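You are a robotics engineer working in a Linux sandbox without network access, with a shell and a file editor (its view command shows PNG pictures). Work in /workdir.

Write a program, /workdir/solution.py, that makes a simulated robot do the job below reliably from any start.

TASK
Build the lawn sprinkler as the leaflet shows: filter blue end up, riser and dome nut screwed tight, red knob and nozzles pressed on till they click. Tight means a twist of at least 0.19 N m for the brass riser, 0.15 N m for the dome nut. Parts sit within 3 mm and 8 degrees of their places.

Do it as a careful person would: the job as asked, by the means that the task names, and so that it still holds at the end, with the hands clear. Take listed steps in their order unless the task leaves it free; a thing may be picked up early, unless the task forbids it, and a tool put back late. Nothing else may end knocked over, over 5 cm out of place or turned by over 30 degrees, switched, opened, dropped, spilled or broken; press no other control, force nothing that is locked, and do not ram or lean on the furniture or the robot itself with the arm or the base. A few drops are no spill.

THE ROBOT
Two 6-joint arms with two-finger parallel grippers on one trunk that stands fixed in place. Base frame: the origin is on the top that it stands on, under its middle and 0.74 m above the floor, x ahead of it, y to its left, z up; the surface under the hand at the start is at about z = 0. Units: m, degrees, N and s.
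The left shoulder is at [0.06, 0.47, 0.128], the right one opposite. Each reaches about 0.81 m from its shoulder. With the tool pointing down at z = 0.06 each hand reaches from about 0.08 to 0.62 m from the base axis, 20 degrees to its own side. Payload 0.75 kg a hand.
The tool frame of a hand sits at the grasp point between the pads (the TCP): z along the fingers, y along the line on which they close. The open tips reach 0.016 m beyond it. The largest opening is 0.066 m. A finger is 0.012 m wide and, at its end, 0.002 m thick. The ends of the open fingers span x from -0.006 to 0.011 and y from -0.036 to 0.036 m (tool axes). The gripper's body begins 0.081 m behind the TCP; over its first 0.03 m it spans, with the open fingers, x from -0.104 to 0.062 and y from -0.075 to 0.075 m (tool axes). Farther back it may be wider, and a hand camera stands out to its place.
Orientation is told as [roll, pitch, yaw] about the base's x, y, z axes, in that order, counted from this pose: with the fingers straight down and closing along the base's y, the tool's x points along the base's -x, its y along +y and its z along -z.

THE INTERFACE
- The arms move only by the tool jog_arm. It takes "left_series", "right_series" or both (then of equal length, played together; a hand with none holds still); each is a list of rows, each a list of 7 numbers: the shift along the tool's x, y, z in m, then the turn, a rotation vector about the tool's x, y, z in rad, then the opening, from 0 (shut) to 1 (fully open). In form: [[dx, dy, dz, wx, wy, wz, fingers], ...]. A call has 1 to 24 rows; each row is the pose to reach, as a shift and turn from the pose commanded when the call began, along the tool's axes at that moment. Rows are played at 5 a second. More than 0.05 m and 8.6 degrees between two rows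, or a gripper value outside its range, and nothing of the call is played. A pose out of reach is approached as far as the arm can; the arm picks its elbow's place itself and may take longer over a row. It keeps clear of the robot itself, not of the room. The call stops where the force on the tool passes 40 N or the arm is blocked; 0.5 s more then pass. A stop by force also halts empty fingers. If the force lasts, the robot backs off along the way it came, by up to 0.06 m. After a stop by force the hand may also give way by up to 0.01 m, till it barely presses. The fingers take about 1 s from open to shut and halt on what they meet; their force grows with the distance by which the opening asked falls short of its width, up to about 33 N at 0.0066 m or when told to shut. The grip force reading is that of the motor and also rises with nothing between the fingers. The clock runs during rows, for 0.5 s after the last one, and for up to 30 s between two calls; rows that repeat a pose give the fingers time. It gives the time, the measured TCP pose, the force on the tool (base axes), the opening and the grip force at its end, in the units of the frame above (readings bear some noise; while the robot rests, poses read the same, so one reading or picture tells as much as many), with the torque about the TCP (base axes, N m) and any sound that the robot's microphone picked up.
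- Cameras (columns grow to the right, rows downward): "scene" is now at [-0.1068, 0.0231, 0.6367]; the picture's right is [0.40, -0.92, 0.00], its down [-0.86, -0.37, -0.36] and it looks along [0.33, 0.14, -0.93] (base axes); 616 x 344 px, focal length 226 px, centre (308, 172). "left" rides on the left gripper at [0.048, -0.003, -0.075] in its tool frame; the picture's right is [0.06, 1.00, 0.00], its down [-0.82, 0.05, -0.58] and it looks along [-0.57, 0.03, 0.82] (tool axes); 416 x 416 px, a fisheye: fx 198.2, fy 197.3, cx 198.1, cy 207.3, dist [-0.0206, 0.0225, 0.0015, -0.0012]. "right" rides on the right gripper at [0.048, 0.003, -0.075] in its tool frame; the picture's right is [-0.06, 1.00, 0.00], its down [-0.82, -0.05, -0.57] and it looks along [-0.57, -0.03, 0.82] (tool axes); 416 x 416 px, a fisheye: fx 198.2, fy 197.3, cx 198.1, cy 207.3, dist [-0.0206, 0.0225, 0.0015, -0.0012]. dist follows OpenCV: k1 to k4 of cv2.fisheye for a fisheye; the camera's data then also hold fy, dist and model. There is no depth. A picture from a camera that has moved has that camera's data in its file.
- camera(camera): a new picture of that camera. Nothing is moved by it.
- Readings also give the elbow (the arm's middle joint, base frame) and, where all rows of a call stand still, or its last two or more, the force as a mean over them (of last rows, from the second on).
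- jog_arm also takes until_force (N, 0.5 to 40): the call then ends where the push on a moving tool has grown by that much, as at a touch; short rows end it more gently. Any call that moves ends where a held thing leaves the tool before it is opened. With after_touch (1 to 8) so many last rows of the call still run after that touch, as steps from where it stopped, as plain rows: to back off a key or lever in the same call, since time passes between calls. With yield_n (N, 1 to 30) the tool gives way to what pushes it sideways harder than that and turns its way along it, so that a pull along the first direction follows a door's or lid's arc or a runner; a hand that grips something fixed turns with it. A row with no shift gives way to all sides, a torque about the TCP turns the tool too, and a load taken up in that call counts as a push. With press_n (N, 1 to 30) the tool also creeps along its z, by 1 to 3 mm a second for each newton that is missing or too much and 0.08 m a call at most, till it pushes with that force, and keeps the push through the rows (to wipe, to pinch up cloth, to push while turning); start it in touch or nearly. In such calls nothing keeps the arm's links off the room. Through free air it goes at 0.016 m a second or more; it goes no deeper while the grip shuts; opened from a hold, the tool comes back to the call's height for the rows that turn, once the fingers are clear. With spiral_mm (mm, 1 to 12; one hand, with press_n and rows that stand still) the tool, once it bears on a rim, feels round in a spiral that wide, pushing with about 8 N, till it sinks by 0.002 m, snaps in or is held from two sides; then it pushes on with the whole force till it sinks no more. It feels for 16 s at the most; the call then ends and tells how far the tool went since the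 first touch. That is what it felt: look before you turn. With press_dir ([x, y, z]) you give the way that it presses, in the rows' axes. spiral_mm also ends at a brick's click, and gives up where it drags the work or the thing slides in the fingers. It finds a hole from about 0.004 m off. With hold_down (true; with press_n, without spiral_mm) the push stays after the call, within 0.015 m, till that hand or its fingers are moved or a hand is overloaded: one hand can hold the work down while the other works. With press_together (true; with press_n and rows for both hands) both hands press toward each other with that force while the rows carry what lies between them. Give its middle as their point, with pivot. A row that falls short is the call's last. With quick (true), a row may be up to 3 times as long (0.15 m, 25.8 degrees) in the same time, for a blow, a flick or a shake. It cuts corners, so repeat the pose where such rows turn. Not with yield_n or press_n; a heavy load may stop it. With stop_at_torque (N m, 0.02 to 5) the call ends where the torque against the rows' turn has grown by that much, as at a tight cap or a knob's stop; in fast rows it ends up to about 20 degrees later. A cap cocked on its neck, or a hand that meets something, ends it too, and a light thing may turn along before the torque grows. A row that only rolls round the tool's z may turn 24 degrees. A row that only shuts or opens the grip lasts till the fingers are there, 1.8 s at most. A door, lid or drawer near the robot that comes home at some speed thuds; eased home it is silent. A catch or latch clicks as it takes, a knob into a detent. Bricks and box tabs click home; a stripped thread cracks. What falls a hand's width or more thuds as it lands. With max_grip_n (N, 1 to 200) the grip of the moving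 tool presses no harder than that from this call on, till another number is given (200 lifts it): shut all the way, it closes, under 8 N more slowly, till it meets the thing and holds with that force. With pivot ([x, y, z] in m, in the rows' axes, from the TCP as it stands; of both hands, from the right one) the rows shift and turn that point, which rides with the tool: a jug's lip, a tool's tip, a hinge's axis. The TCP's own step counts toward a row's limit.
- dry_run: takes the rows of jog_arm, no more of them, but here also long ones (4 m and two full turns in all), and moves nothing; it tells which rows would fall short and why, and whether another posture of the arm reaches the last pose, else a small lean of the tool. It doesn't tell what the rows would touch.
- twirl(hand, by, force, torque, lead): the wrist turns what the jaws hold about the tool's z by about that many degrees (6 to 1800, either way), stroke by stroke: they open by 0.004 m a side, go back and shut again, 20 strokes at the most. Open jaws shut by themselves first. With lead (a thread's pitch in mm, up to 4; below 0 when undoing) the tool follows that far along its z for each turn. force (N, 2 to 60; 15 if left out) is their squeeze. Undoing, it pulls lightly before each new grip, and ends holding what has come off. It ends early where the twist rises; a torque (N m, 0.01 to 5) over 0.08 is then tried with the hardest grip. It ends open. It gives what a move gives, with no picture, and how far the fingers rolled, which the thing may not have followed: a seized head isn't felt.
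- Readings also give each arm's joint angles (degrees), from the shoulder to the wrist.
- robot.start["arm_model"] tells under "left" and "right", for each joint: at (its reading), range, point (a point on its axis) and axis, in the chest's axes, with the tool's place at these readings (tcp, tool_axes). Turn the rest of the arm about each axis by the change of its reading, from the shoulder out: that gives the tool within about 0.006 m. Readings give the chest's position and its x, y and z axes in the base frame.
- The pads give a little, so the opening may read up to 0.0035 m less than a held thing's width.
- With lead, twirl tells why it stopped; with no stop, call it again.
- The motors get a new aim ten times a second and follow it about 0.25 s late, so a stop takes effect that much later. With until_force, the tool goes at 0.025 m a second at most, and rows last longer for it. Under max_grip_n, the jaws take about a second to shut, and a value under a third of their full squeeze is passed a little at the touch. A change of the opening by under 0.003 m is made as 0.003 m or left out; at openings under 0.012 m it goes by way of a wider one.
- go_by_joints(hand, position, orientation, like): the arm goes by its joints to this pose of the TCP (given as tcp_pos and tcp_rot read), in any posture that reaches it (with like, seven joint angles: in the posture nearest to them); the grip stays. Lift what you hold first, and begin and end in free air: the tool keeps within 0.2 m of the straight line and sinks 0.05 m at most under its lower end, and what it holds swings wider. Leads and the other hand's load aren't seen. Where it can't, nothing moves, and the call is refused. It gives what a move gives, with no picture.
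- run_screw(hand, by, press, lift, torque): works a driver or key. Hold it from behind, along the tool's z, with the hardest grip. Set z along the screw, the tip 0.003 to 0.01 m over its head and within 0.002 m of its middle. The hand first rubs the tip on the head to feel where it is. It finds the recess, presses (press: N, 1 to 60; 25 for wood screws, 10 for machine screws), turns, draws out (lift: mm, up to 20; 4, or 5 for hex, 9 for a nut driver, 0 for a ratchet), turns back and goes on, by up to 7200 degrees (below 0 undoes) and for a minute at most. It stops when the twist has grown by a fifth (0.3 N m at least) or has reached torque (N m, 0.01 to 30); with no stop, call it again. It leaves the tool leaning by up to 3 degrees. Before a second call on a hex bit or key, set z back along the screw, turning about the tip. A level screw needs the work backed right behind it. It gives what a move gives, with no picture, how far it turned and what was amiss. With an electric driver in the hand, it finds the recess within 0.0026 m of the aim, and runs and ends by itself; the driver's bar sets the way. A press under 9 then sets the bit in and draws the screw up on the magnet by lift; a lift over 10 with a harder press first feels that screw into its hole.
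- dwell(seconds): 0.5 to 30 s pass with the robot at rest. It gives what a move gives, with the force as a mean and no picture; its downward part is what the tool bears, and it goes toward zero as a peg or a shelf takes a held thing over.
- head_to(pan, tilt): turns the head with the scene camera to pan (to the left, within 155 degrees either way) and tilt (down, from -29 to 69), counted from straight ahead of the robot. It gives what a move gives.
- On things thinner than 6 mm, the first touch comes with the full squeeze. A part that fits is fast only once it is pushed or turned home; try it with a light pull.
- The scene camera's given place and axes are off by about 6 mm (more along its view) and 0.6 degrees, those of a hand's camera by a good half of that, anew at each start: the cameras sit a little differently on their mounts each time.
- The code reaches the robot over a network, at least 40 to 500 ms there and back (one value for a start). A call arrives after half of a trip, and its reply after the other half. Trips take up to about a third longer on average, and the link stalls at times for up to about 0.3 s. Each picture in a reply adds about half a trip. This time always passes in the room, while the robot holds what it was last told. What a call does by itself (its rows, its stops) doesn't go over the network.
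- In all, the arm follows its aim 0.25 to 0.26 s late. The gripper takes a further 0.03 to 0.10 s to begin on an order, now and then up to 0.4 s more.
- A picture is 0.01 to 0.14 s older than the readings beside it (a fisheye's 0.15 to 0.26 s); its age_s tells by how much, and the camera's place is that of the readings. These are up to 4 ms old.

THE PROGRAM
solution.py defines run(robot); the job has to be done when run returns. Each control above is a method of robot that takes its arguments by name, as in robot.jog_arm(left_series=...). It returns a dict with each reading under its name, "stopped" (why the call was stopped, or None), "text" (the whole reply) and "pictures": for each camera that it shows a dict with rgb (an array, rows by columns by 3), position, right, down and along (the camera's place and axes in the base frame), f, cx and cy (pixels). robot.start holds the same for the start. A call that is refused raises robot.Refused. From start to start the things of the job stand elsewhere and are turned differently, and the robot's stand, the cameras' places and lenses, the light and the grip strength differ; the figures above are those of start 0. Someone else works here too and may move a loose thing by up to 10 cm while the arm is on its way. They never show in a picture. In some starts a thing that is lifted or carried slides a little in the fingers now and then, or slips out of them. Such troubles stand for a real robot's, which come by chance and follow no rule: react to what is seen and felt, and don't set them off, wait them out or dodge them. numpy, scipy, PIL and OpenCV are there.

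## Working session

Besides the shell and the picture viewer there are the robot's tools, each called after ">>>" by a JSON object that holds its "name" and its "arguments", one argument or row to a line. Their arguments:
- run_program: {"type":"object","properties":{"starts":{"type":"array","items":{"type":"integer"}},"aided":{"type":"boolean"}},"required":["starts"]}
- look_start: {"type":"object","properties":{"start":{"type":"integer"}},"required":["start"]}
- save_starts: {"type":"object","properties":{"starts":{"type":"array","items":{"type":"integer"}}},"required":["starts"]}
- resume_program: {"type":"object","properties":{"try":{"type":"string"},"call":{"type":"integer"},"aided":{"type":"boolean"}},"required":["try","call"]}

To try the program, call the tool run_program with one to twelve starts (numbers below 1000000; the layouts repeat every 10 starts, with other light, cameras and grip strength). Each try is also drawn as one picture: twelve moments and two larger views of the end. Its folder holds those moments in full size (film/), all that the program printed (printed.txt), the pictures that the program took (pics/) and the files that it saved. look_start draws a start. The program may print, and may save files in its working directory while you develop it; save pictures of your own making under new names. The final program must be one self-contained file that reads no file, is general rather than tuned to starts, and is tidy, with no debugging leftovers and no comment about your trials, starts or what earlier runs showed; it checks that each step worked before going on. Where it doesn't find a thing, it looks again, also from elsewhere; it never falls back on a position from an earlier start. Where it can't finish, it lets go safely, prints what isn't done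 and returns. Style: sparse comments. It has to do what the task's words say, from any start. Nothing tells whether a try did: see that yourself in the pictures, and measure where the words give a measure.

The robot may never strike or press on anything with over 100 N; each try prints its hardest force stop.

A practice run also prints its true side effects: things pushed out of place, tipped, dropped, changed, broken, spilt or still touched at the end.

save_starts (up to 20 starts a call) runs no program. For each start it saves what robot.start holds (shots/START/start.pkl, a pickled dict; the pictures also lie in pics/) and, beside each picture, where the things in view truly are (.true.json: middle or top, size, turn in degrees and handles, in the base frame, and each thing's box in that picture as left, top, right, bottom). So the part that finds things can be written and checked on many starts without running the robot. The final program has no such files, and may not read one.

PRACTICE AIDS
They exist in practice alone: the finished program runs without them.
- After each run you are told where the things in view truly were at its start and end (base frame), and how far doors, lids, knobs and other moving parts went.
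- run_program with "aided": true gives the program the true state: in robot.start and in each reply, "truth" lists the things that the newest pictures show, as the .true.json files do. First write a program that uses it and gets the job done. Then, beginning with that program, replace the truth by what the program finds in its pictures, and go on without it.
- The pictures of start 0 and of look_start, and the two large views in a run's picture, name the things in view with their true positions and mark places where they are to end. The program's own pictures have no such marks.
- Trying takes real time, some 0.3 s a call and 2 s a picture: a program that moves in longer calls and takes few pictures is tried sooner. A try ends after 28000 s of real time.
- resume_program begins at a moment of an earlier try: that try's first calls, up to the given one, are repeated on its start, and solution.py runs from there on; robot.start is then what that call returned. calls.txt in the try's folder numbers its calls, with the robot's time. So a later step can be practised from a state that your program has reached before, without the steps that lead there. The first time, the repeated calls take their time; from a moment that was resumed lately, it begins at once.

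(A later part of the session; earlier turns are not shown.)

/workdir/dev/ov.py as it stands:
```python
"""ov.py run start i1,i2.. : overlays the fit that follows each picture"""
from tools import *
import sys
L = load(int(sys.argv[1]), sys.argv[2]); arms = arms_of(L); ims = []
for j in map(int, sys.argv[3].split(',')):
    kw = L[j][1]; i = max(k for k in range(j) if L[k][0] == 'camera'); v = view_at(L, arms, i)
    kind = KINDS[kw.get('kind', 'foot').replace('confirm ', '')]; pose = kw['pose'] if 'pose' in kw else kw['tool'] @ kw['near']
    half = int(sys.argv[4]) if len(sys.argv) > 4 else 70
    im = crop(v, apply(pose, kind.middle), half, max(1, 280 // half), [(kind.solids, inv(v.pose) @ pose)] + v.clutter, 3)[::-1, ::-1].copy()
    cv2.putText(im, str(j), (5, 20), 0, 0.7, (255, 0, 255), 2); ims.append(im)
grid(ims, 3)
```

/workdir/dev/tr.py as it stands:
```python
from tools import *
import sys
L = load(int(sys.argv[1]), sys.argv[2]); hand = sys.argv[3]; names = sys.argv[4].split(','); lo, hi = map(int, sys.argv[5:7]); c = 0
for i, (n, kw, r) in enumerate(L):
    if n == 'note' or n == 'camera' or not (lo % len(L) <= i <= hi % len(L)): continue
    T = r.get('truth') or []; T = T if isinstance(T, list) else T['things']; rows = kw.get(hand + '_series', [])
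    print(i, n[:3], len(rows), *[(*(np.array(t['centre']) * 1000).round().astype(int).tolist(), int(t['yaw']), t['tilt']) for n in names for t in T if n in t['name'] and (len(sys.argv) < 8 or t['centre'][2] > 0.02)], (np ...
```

```bash
cd /workdir/dev; export PYTHONPATH=$PYTHONPATH:.; python3 notes.py 29 11 inhand,foot,mark,refresh,spot 95 900 | cut -c1-150; python3 tr.py 29 11 left riser,foot 122 136 | cut -c1-150; tail -2 ../runs/029_start11/calls.txt
```

```text
102 inhand riser [0.72 0.71] 331 wide 0.6 0.0 -0.0 -1.1 -1.6 -3.3 near 0.6 0.0 -0.0 -1.1 -1.5 -2.8
103 foot  q0.85 s0.00 n231 -0.6 -0.2 0.0 -0.0 -0.2 -0.1
104 mark riser q0.79 s0.00 n62 -0.2 -0.0 0.2 -0.0 -0.2 0.1 whole -0.1 -0.1 -0.2 -0.0 -0.2 0.1
250 foot  q0.87 s0.00 n191 -2.0 0.7 0.3 -0.1 -0.0 -0.9
251 mark riser q0.00 s0.00 n0 -0.2 -0.7 -0.1 0.5 -0.2 -0.1 whole -0.2 -0.7 -0.1 0.5 -0.2 -0.1
252 mark confirm riser q0.76 s0.90 n191 -0.0 1.0 1.0 0.8 -1.2 0.5
256 refresh bush q1.00 s0.81 n26 -0.5 -0.2 -0.2 0.0 -0.0 -0.0
260 refresh bush q0.99 s0.88 n33 -0.2 -0.1 -0.2 0.0 -0.0 -0.0
276 inhand bush [0.7 0.7] 100 wide -0.7 -0.1 0.5 -0.2 -2.9 -0.6 near -0.6 -0.1 0.2 -0.2 -1.9 -0.8
277 foot  q0.83 s0.00 n168 0.1 0.1 0.4 0.0 -0.0 -0.0
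278 mark bush q0.00 s0.00 n0 -0.8 -0.3 0.5 0.1 -0.3 -0.0 whole -0.8 -0.3 0.5 0.1 -0.3 -0.0
302 foot  q0.84 s0.00 n188 -0.4 -0.2 0.2 -0.0 0.0 -0.0
303 mark bush q0.89 s0.00 n15 -1.7 -0.5 0.6 0.1 -0.5 -0.2 whole -1.5 -0.5 0.2 0.1 -0.5 -0.2
304 mark confirm bush q0.71 s0.75 n51 1.0 1.1 0.8 0.2 -0.5 0.0
309 refresh rotor q0.88 s0.96 n380 0.3 -0.1 0.4 0.0 -0.0 -0.0
313 refresh rotor q0.87 s0.97 n447 0.1 0.2 0.1 0.0 -0.0 0.0
326 inhand rotor [0.79 0.79] 452 wide -0.4 0.1 -0.1 -0.2 0.8 0.5 near -0.4 0.1 -0.1 -0.2 0.7 0.5
327 foot  q0.87 s0.00 n177 0.6 -0.1 0.1 -0.0 -0.0 0.1
328 mark rotor q1.00 s0.00 n15 -1.5 -0.3 0.2 -0.3 -0.4 -0.0 whole -1.2 0.8 0.1 -0.3 -0.4 -0.0
363 foot  q0.88 s0.00 n187 -0.2 -0.0 0.0 -0.1 -0.1 -0.0
364 mark rotor q0.00 s0.00 n0 -0.1 0.6 0.1 -0.2 -0.1 0.1 whole -0.1 0.6 0.1 -0.2 -0.1 0.1
365 mark confirm rotor q0.91 s0.96 n318 -0.2 -0.8 -0.6 0.0 -0.5 0.3
370 refresh bush q0.00 s0.00 n0 0.0 0.0 0.0 0.0 0.0 0.0
371 refresh bush q0.00 s0.00 n0 0.0 0.0 0.0 0.0 0.0 0.0
374 spot bush 0.46 q0.96 [167.07 -79.06  11.97] [ 0.87  0.5  -0.  ]
375 spot bush 0.45 q0.00 [165.68 -90.01  12.  ] [0.38 0.93 0.  ]
376 spot bush 0.39 q1.00 [169.36 -81.05  14.04] [-0.  0.  1.]
377 spot bush 0.30 q1.00 [172.77 -72.01   0.03] [-0.  0.  1.]
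380 spot bush 0.57 q0.94 [169.18 -81.63  14.77] [-0.  0.  1.]
381 spot bush 0.54 q0.60 [169.76 -80.5   12.37] [ 0.31  0.95 -0.  ]
382 spot bush 0.48 q0.46 [159.48 -80.6    0.05] [0. 0. 1.]
383 spot bush 0.41 q0.41 [169.   -75.68  11.98] [ 0.81 -0.59 -0.  ]
386 refresh bush q1.00 s0.96 n29 0.1 0.5 0.2 0.0 0.0 0.0
390 refresh bush q1.00 s0.71 n34 -0.3 0.1 0.5 -0.0 -0.0 0.0
402 inhand bush [0.7  0.58] 109 wide 0.1 0.0 -0.0 0.1 -4.9 0.7 near 0.4 -0.0 0.6 0.1 -1.2 0.4
422 refresh bush q0.54 s0.85 n83 -1.1 -1.0 0.1 -0.0 0.0 -0.0
423 refresh bush q0.54 s0.85 n83 -1.1 -1.0 0.1 -0.0 0.0 -0.0
428 spot bush 0.84 q0.57 [310.75  -0.27   0.12] [-0. -0.  1.]
429 spot bush 0.79 q0.56 [310.23  -7.61  13.54] [0. 0. 1.]
430 spot bush 0.59 q0.76 [310.08 -11.23  11.31] [ 0.  1. -0.]
431 spot bush 0.47 q0.78 [309.86 -11.22  11.33] [0.09 1.   0.  ]
436 spot bush 0.71 q0.63 [310.29  -5.38   1.46] [-0.  0.  1.]
437 spot bush 0.49 q0.70 [310.38  -8.     7.01] [-0.05  1.   -0.  ]
438 spot bush 0.41 q0.32 [310.23  -7.72  13.7 ] [0. 0. 1.]
439 spot bush 0.31 q0.38 [308.57   0.87  14.6 ] [-0. -0.  1.]
445 refresh dome nut q0.78 s0.85 n69 0.5 0.3 -1.8 -0.0 -0.0 -0.0
449 refresh dome nut q0.68 s0.89 n85 0.3 -0.9 -1.1 -0.0 -0.0 -0.0
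463 inhand dome nut [0.69 0.72] 90 wide -0.4 -0.2 -0.6 0.1 -15.0 0.7 near -1.9 -0.4 1.4 -0.6 -2.8 -1.4
482 refresh dome nut q0.68 s0.85 n67 0.3 3.1 -1.8 -0.0 0.0 -0.0
486 refresh dome nut q0.79 s0.87 n85 -0.6 -0.3 -1.6 -0.0 0.0 -0.0
123 jog 2 (364, 111, 106, -179, 2) (347, 125, 23, 134, 0) [364.8 110.   84. ] 77.0 [1.5, -1.1, -0.3] -0.01 0.0317 
125 jog 2 (365, 110, 105, -179, 2) (347, 125, 23, 134, 0) [365.4 109.3  83.5] 77.0 [0.4, -0.2, -0.9] 0.01 0.0317 
127 jog 2 (365, 110, 103, -179, 2) (347, 125, 23, 134, 0) [365.3 109.5  80.8] 77.0 [0.8, 0.8, 3.1] -0.03 0.0317 
129 jog 2 (365, 110, 103, -179, 2) (347, 125, 23, 134, 0) [365.3 109.5  80.8] 77.0 [1.9, 0.1, 9.6] -0.03 0.0317 
131 jog 3 (361, 109, 96, -180, 0) (347, 125, 23, 133, 0) [360.7 109.8  74.3] 78.3 [0.8, -1.2, 0.9] 0.0 0.0318 stopped in row 3 (left hand): it sank an
132 go_ 0 (361, 109, 96, -180, 0) (347, 125, 23, 133, 0) [360.7 109.8  74.3] 78.3 [0.8, 0.5, -2.1] 0.02 0.0318 
134 jog 4 (361, 109, 96, -180, 0) (347, 125, 23, 133, 0) [360.8 109.8  74.3] 78.3 [-1.1, 0.9, 3.7] 0.02 0.0318 
135 jog 15 (359, 111, 98, 98, 1) (346, 125, 24, 133, 1) [360.1 110.   76.2] -5.1 [3.5, -1.6, -4.1] -0.06 0.0317 stopped in row 13 (left hand): the tor
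136 go_ 0 (359, 111, 98, 98, 1) (346, 125, 24, 133, 1) [360.3 110.1  76.1] -5.2 [1.6, -1.4, -4.8] 0.07 0.0317 
528 1080.0 s jog_arm
529 1085.8 s jog_arm
```

```bash
cd /workdir/dev; export PYTHONPATH=$PYTHONPATH:.; python3 ov.py 29 11 422,428,402,449,463,486 45
```

```text
(no output)
```

View /tmp/a.png

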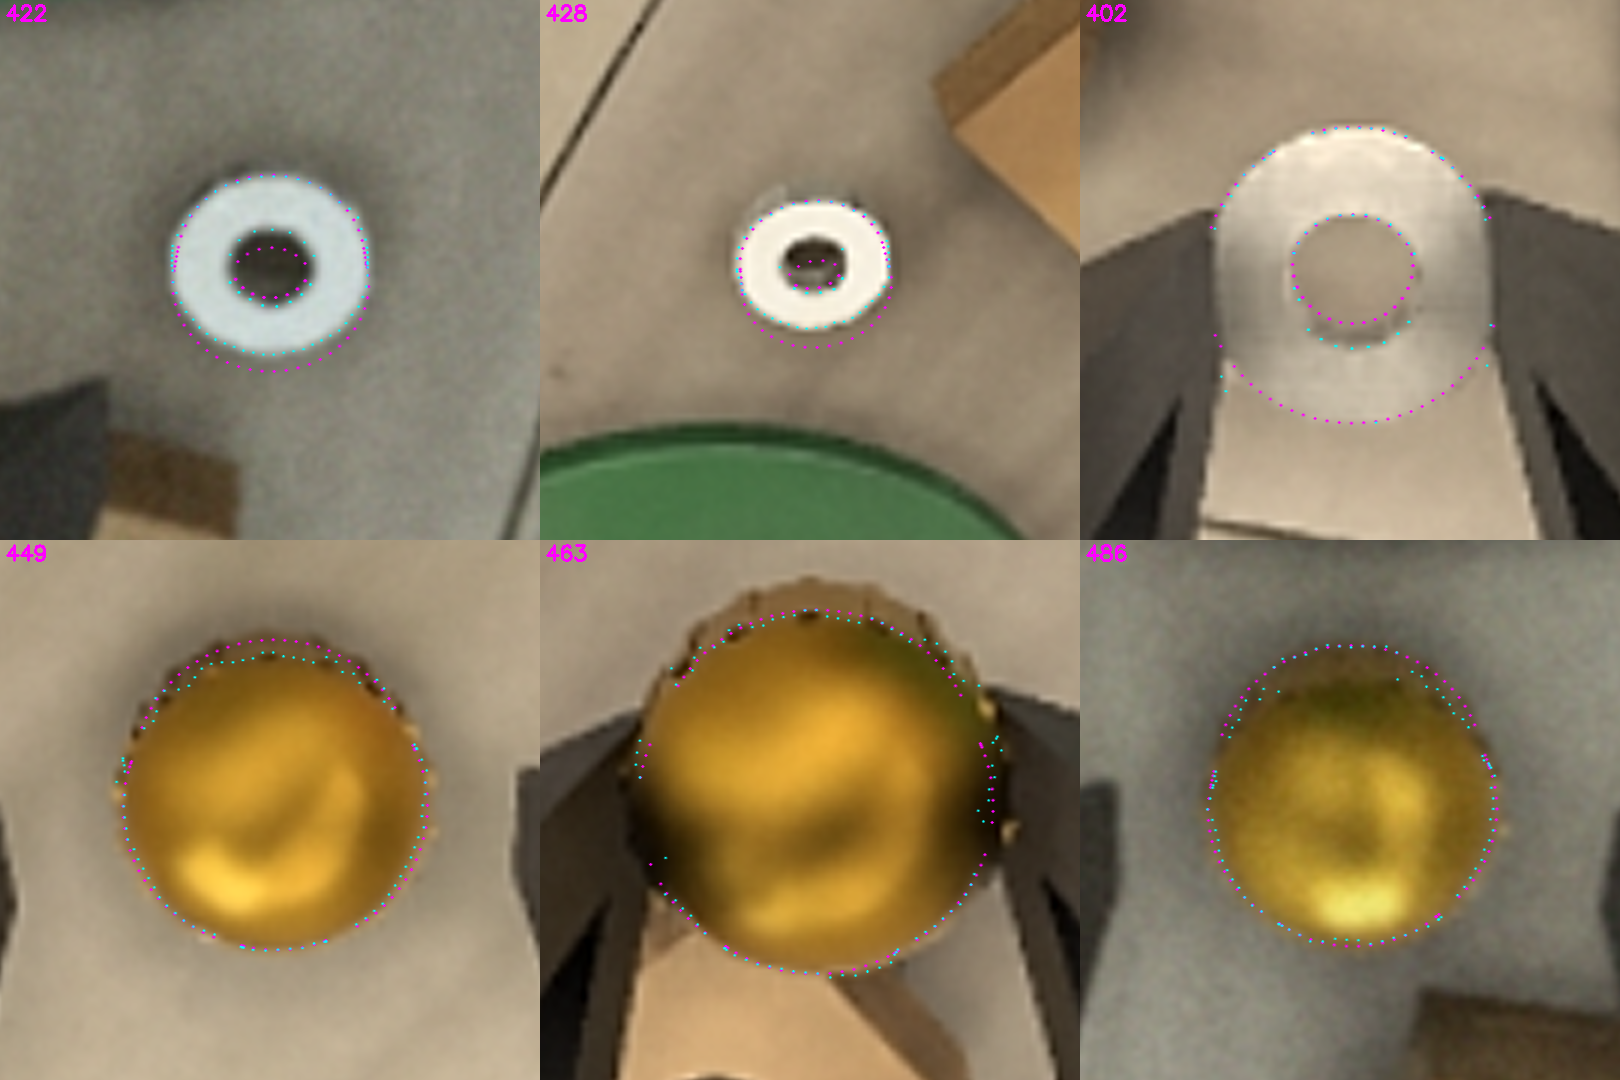

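```bash
cd /workdir/dev; wc -l *.py; cat mk.sh; cat core.py
```

```text
   206 arm.py
    29 arm0.py
    33 base0.py
   347 core.py
    12 e1.py
     7 e10.py
    16 e11.py
     7 e12.py
    23 e2.py
    26 e3.py
    41 e4.py
    38 e5.py
    38 e6.py
    15 e7.py
    47 e8.py
    23 e9.py
     5 ed.py
   120 gauge.py
   187 hands.py
   187 hands_old.py
   198 job.py
    93 job_old.py
    81 kin.py
    18 lagv.py
    49 log0.py
    20 notes.py
    11 ov.py
   174 parts.py
    53 plan.py
    11 pv.py
    12 resume.py
   165 room.py
   179 scout.py
   155 sight.py
     1 span.py
     1 state.py
   103 tools.py
     7 tr.py
  2738 total
#!/bin/bash
cd /workdir/dev; cat core.py kin.py parts.py sight.py arm.py room.py gauge.py scout.py hands.py job.py "$@" log0.py > ../solution.py; cd ..; python3 -c "import solution"; date
from collections import namedtuple
from contextlib import suppress
from copy import copy
from functools import cached_property, partial

import cv2
import numpy as np
from scipy.optimize import least_squares
from scipy.spatial import ConvexHull
from scipy.spatial.transform import Rotation as Rot

X, Y, Z = np.eye(3)
DOWN = np.diag([-1.0, 1.0, -1.0])
MM = 0.001


# ---------------------------------------------------------------- geometry

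def unit(v):
    v = np.asarray(v, float)
    return v / np.maximum(np.linalg.norm(v, axis=-1, keepdims=True), 1e-12)


def turn(axis, degrees):
    return Rot.from_rotvec(unit(axis) * np.radians(degrees)).as_matrix()


def rotvec(R):
    return Rot.from_matrix(R).as_rotvec()


def frame(p=(0, 0, 0), R=np.eye(3)):
    T = np.zeros(np.broadcast_shapes(np.shape(p)[:-1], np.shape(R)[:-2]) + (4, 4))
    T[..., :3, :3], T[..., :3, 3], T[..., 3, 3] = R, p, 1
    return T


def inv(T):
    R = np.swapaxes(T[..., :3, :3], -1, -2)
    return frame(-(R @ T[..., :3, 3:])[..., 0], R)


def apply(T, P):
    return np.asarray(P) @ T[:3, :3].T + T[:3, 3]


def shifted(T, d):
    return frame(T[..., :3, 3] + d, T[..., :3, :3])


def difference(A, B):
    """Shift and rotation vector that lead from pose B to pose A."""
    return np.concatenate([A[..., :3, 3] - B[..., :3, 3],
                           rotvec(A[..., :3, :3] @ np.swapaxes(B[..., :3, :3], -1, -2))], -1)


def twist(x):
    return frame(x[:3], Rot.from_rotvec(x[3:]).as_matrix())


def angle(a, b):
    return float(np.degrees(np.arccos(np.clip(unit(a) @ unit(b), -1, 1))))


def align(a, b):
    n = np.cross(a, b)
    if np.linalg.norm(n) < 1e-9:
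        return np.eye(3) if np.dot(a, b) > 0 else turn(np.cross(a, [0.3, 0.5, 0.81]), 180)
    return turn(n, angle(a, b))


def heading(degrees):
    return np.array([np.cos(np.radians(degrees)), np.sin(np.radians(degrees)), 0.0 * degrees])


def bearing(v):
    return float(np.degrees(np.arctan2(v[1], v[0])))


def wrap(degrees, period=360.0):
    return (degrees + period / 2) % period - period / 2


# ---------------------------------------------------------------- pictures

TABLE, GREEN, BRASS, RED, ORANGE, BLUE, WHITE, WOOD, DARK, GREY = range(10)


def ramp(v, lo, hi):
    return np.clip((v - lo) / (hi - lo), 0, 1)


class View:
    """One picture: its lens, its stated pose and a score for each colour."""

    def __init__(self, pic):
        self.pose = frame(pic['position'], Rot.from_matrix(np.column_stack(
            [pic['right'], pic['down'], pic['along']])).as_matrix())
        self.f = np.array([pic['f'], pic.get('fy', pic['f'])], float)
        self.c = np.array([pic['cx'], pic['cy']], float) - 0.5
        self.dist = np.array(pic['dist'], float) if pic.get('model') == 'fisheye' else None
        self.rgb = np.asarray(pic['rgb'], np.float32)
        self.size = np.array(self.rgb.shape[1::-1])
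        self.colour = self._scores(cv2.GaussianBlur(self.rgb, (0, 0), 0.6))
        self.free = np.ones(self.rgb.shape[:2], np.float32)
        self.clutter = []

    def hide(self, solids, pose):
        """Leaves out of any search what these solids cover."""
        px = np.stack(np.meshgrid(*[np.arange(n // 2) * 2 + 0.5 for n in self.size]), -1)
        hit = np.isfinite(cast([(solids, inv(self.pose) @ pose)], self.rays(px).reshape(-1, 3))[0])
        cover = cv2.dilate(hit.reshape(px.shape[:2]).astype(np.float32), np.ones((3, 3)))
        self.free *= 1 - cv2.resize(cover, tuple(self.size))

    @staticmethod
    def _scores(rgb):
        r, g, b = np.moveaxis(0.65 * np.log((rgb + 8) / (285 - rgb)), 2, 0)
        top = rgb.max(2)
        sample = np.stack([r - g, g - b], -1)[(rgb.min(2) > 55) & (top < 245)][::5]
        neutral = np.array([0.09, 0.19])
        for reach in (0.25, 0.18, 0.1, 0.1):
            near = np.linalg.norm(sample - neutral, axis=1) < reach
            if near.sum() > 50:
                neutral = np.median(sample[near], axis=0)
        rg, gb = r - g - neutral[0], g - b - neutral[1]
        hue, sat = np.degrees(np.arctan2(gb, rg)), np.hypot(rg, gb)
        s = np.zeros(rgb.shape[:2] + (10,), np.float32)
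        s[..., GREEN] = ramp(-rg, 0.08, 0.3) * ramp(gb, -0.2, -0.05)
        s[..., BLUE] = ramp(-gb, 0.18, 0.45) * ramp(-rg, 0.02, 0.2)
        s[..., BRASS] = ramp(gb, 0.17, 0.55) * ramp(hue, 46, 58) * ramp(-hue, -108, -96)
        s[..., RED] = ramp(rg, 0.25, 0.7) * ramp(-hue, -15, -6) * ramp(hue, -50, -30)
        s[..., ORANGE] = ramp(rg, 0.18, 0.55) * ramp(hue, 4, 13) * ramp(-hue, -52, -40)
        s[..., WOOD] = ramp(sat, 0.07, 0.18) * ramp(-sat, -0.7, -0.45) * ramp(hue, 15, 30) * ramp(-hue, -80, -62)
        plain = ramp(-sat, -0.36, -0.16)
        lit = top[(top > 60) & (sat < 0.2)]
        level = top / (np.median(lit) if len(lit) else 150)
        s[..., DARK] = ramp(-level, -0.55, -0.35) * ramp(-sat, -0.55, -0.3)
        s[..., WHITE] = plain * np.maximum(0.5 + 1.5 * np.log(level + 0.01), 0)
        s[..., TABLE] = s[..., GREY] = plain * (1 - s[..., DARK])
        return s

    def project(self, P):
        """Pixels of points given in the camera's own frame."""
        P = np.asarray(P, float)
        if self.dist is None:
            return P[..., :2] / np.maximum(P[..., 2:], 1e-6) * self.f + self.c
        r = np.maximum(np.hypot(P[..., 0], P[..., 1]), 1e-12)
        return P[..., :2] * (self._bend(np.arctan2(r, P[..., 2])) / r)[..., None] * self.f + self.c

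    def _bend(self, t):
        k, u = self.dist, t * t
        return t * (1 + u * (k[0] + u * (k[1] + u * (k[2] + u * k[3]))))

    def rays(self, px):
        q = (np.asarray(px, float) - self.c) / self.f
        if self.dist is None:
            return unit(np.concatenate([q, np.ones_like(q[..., :1])], -1))
        r = np.maximum(np.linalg.norm(q, axis=-1), 1e-12)
        t = np.minimum(r, 1.6)
        for _ in range(5):
            t = t * np.minimum(r, 1.6) / self._bend(t)
        return np.concatenate([q * (np.sin(t) / r)[..., None], np.cos(t)[..., None]], -1)

    def inside(self, px, margin=3):
        ok = np.all((px > margin) & (px < self.size - 1 - margin), -1)
        if self.dist is not None:
            ok &= np.linalg.norm(px - self.c, axis=-1) < 205 - margin
        return ok

    def sample(self, image, px):
        px = np.asarray(px, np.float32)
        x0 = np.clip(np.floor(px[..., 0]).astype(int), 0, self.size[0] - 2)
        y0 = np.clip(np.floor(px[..., 1]).astype(int), 0, self.size[1] - 2)
        a, b = np.clip(px[..., 0] - x0, 0, 1), np.clip(px[..., 1] - y0, 0, 1)
        if image.ndim == 3:
            a, b = a[..., None], b[..., None]
        return ((image[y0, x0] * (1 - a) + image[y0, x0 + 1] * a) * (1 - b)
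                + (image[y0 + 1, x0] * (1 - a) + image[y0 + 1, x0 + 1] * a) * b)


# ---------------------------------------------------------------- solids

class Lathe:
    """A solid of revolution; the profile lists (radius, height, colour of the next face) in mm."""

    def __init__(self, profile, at=(0, 0, 0), axis=Z, traced=True):
        self.T = frame(np.array(at, float) * MM, align(Z, axis))
        p = np.array([q[:2] for q in profile], float) * MM
        self.r0, self.z0, self.r1, self.z1 = p[:-1, 0], p[:-1, 1], p[1:, 0], p[1:, 1]
        self.colours = np.array([q[2] for q in profile[:-1]])
        self.rims = p[p[:, 0] > 0]
        self.traced = traced
        self.centre = np.array([0, 0, (p[:, 1].min() + p[:, 1].max()) / 2])
        self.reach = np.hypot(p[:, 0], p[:, 1] - self.centre[2]).max()

    def cast(self, o, d):
        dz = np.where(np.abs(d[:, 2:]) < 1e-9, 1e-9, d[:, 2:])
        flat = np.abs(self.z1 - self.z0) < 1e-7
        k = (self.r1 - self.r0) / np.where(flat, 1, self.z1 - self.z0)
        ro = self.r0 + k * (o[2] - self.z0)
        dd, od, oo = (d[:, :2] ** 2).sum(1, keepdims=True), d[:, :2] @ o[:2, None], o[:2] @ o[:2]
        a, b, c = dd - (k * dz) ** 2, od - ro * k * dz, oo - ro ** 2
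        a = np.where(np.abs(a) < 1e-12, 1e-12, a)
        disc = b * b - a * c
        root = np.sqrt(np.maximum(disc, 0))
        best = np.full(a.shape, np.inf)
        for t in ((-b - root) / a, (-b + root) / a):
            z = o[2] + t * dz
            ok = ~flat & (disc > 0) & (t > 0) & ((z - self.z0) * (z - self.z1) <= 0)
            best = np.where(ok, np.minimum(best, t), best)
        t = (self.z0 - o[2]) / dz
        r = np.sqrt(np.maximum(oo + 2 * t * od + t * t * dd, 0))
        best = np.where(flat & (t > 0) & ((r - self.r0) * (r - self.r1) <= 0), t, best)
        face = best.argmin(1)
        return best.min(1), self.colours[face]

    def contour(self, o, spacing):
        P, D = [], []
        for r, z in self.rims:
            a = np.linspace(0, 2 * np.pi, int(np.clip(2 * np.pi * r / spacing, 16, 150)), endpoint=False)
            P.append(np.column_stack([r * np.cos(a), r * np.sin(a), np.full(len(a), z)]))
            D.append(np.column_stack([-np.sin(a), np.cos(a), 0 * a]))
        for r0, z0, r1, z1 in zip(self.r0, self.z0, self.r1, self.z1):
            if abs(z1 - z0) < 1e-7:
                continue
            c = (r0 + (r1 - r0) / (z1 - z0) * (o[2] - z0)) / max(np.hypot(o[0], o[1]), 1e-9)
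            if abs(c) >= 1:
                continue
            n = int(max(1, round(np.hypot(r1 - r0, z1 - z0) / spacing)))
            s = (np.arange(n)[:, None] + 0.5) / n
            for a in np.arctan2(o[1], o[0]) + np.arccos(c) * np.array([1, -1]):
                e = np.array([np.cos(a), np.sin(a), 0])
                p0, p1 = r0 * e + z0 * Z, r1 * e + z1 * Z
                P.append(p0 + s * (p1 - p0))
                D.append(np.tile(unit(p1 - p0), (n, 1)))
        return np.vstack(P), np.vstack(D)


class Block:
    """A convex solid spanned by its corners, in mm."""

    def __init__(self, corners, colour, traced=True):
        pts = np.array(corners, float) * MM
        hull = ConvexHull(pts)
        self.T, self.colour, self.traced = np.eye(4), colour, traced
        self.planes = np.unique(hull.equations.round(7), axis=0)
        self.centre = pts.mean(0)
        self.reach = np.linalg.norm(pts - self.centre, axis=1).max()
        self.edges = []
        for i, (face, others) in enumerate(zip(hull.simplices, hull.neighbors)):
            for k, j in enumerate(others):
                if j > i and hull.equations[i, :3] @ hull.equations[j, :3] < 0.9999:
                    self.edges.append(pts[np.delete(face, k)])

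    def cast(self, o, d):
        slope = d @ self.planes[:, :3].T
        t = -(self.planes[:, :3] @ o + self.planes[:, 3]) / np.where(np.abs(slope) < 1e-12, 1e-12, slope)
        enter = np.where(slope < 0, t, -np.inf).max(1)
        leave = np.where(slope >= 0, t, np.inf).min(1)
        return np.where((enter < leave) & (enter > 0), enter, np.inf), np.full(len(d), self.colour)

    def contour(self, o, spacing):
        P, D = [], []
        for a, b in self.edges:
            n = int(np.clip(np.linalg.norm(b - a) / spacing, 1, 60))
            P.append(a + (np.arange(n)[:, None] + 0.5) / n * (b - a))
            D.append(np.tile(unit(b - a), (n, 1)))
        return np.vstack(P), np.vstack(D)


def cast(items, rays):
    """Depth, colour and item met by each ray; items are (solids, pose in the camera's frame)."""
    depth, colour, owner = np.full(len(rays), np.inf), np.full(len(rays), TABLE), np.full(len(rays), -1)
    for i, (solids, T) in enumerate(items):
        for solid in solids:
            A = T @ solid.T
            c = apply(A, solid.centre)
            near = np.flatnonzero(c @ c - np.maximum(rays @ c, 0) ** 2 < solid.reach ** 2)
            if len(near):
                t, col = solid.cast(inv(A)[:3, 3], rays[near] @ A[:3, :3])
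                hit = t < depth[near]
                depth[near[hit]], colour[near[hit]], owner[near[hit]] = t[hit], col[hit], i
    return depth, colour, owner


def outline(view, items, index, step=2.0):
    """Points of one item where the picture should change colour: place, normal and both colours."""
    solids, T = items[index]
    P, D = [], []
    for solid in solids:
        if solid.traced:
            A = T @ solid.T
            far = np.linalg.norm(apply(A, solid.centre))
            p, d = solid.contour(inv(A)[:3, 3], step * far / view.f[0])
            P.append(apply(A, p))
            D.append(d @ A[:3, :3].T)
    P, D = np.vstack(P), np.vstack(D)
    px = view.project(P)
    normal = unit(view.project(P + D * 1e-4) - px)[:, ::-1] * [1, -1]
    keep = view.inside(px) & (P[:, 2] > 0.005)
    P, px, normal = P[keep], px[keep], normal[keep]
    n = len(P)
    depth, colour, owner = (v.reshape(2, n) for v in cast(
        items, view.rays(np.vstack([px - 0.08 * normal, px + 0.08 * normal]))))
    far = np.linalg.norm(P, axis=1)
    keep = ((colour[0] != colour[1]) & (np.abs(depth.min(0) - far) < 0.025 * far)
            & (owner[depth.argmin(0), np.arange(n)] == index))
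    P, px, normal, colour = P[keep], px[keep], normal[keep], colour[:, keep]
    wider = cast(items, view.rays(np.vstack([px - 1.8 * normal, px + 1.8 * normal])))[1].reshape(2, -1)
    keep = (wider == colour).all(0)
    return P[keep], px[keep], normal[keep], colour[:, keep]


def find_edges(view, px, normal, colour, reach):
    """Offset along each normal to the best matching edge, and how good the match is."""
    pad = 4
    s = np.arange(-2 * reach - pad, 2 * reach + pad + 1) * 0.5
    line = px[:, None] + s[None, :, None] * normal[:, None]
    rgb = view.sample(view.rgb, line)
    scores = view.sample(view.colour, line)
    row = np.arange(len(px))
    a, b = scores[row, :, colour[0]], scores[row, :, colour[1]]
    n = len(s) - 2 * pad

    def at(v, k):
        return v[:, pad + k:pad + k + n]

    def before(v):
        return (at(v, -4) + at(v, -3)) / 2

    def after(v):
        return (at(v, 4) + at(v, 3)) / 2

    drop, rise = np.clip(before(a) - after(a), 0, 1), np.clip(after(b) - before(b), 0, 1)
    vague = np.isin(colour, (TABLE, GREY))
    match = np.where(vague[:1].T, rise * (0.4 + 0.6 * before(a)),
                     np.where(vague[1:].T, drop * (0.4 + 0.6 * after(b)), np.sqrt(drop * rise)))
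    hidden = np.maximum(before(scores[..., DARK]), after(scores[..., DARK]))
    match *= np.where((colour == DARK).any(0)[:, None], 1, 1 - 0.9 * hidden)
    slope = np.linalg.norm(at(rgb, 1) - at(rgb, -1), axis=2)
    merit = match * np.sqrt(slope) * (1 - 0.3 * (s[pad:-pad] / reach) ** 2)
    k = merit.argmax(1)
    window = rgb[row[:, None], k[:, None] + np.arange(2 * pad + 1)]
    lo, hi = window[:, :2].mean(1), window[:, -2:].mean(1)
    mix = np.einsum('nkc,nc->nk', window - lo[:, None], hi - lo) / (((hi - lo) ** 2).sum(1)[:, None] + 1e-6)
    offset = s[pad + k] - 0.5 * (np.clip(mix[:, 1:-1], -0.1, 1.1) - 0.5).sum(1)
    return offset, match[row, k]
```

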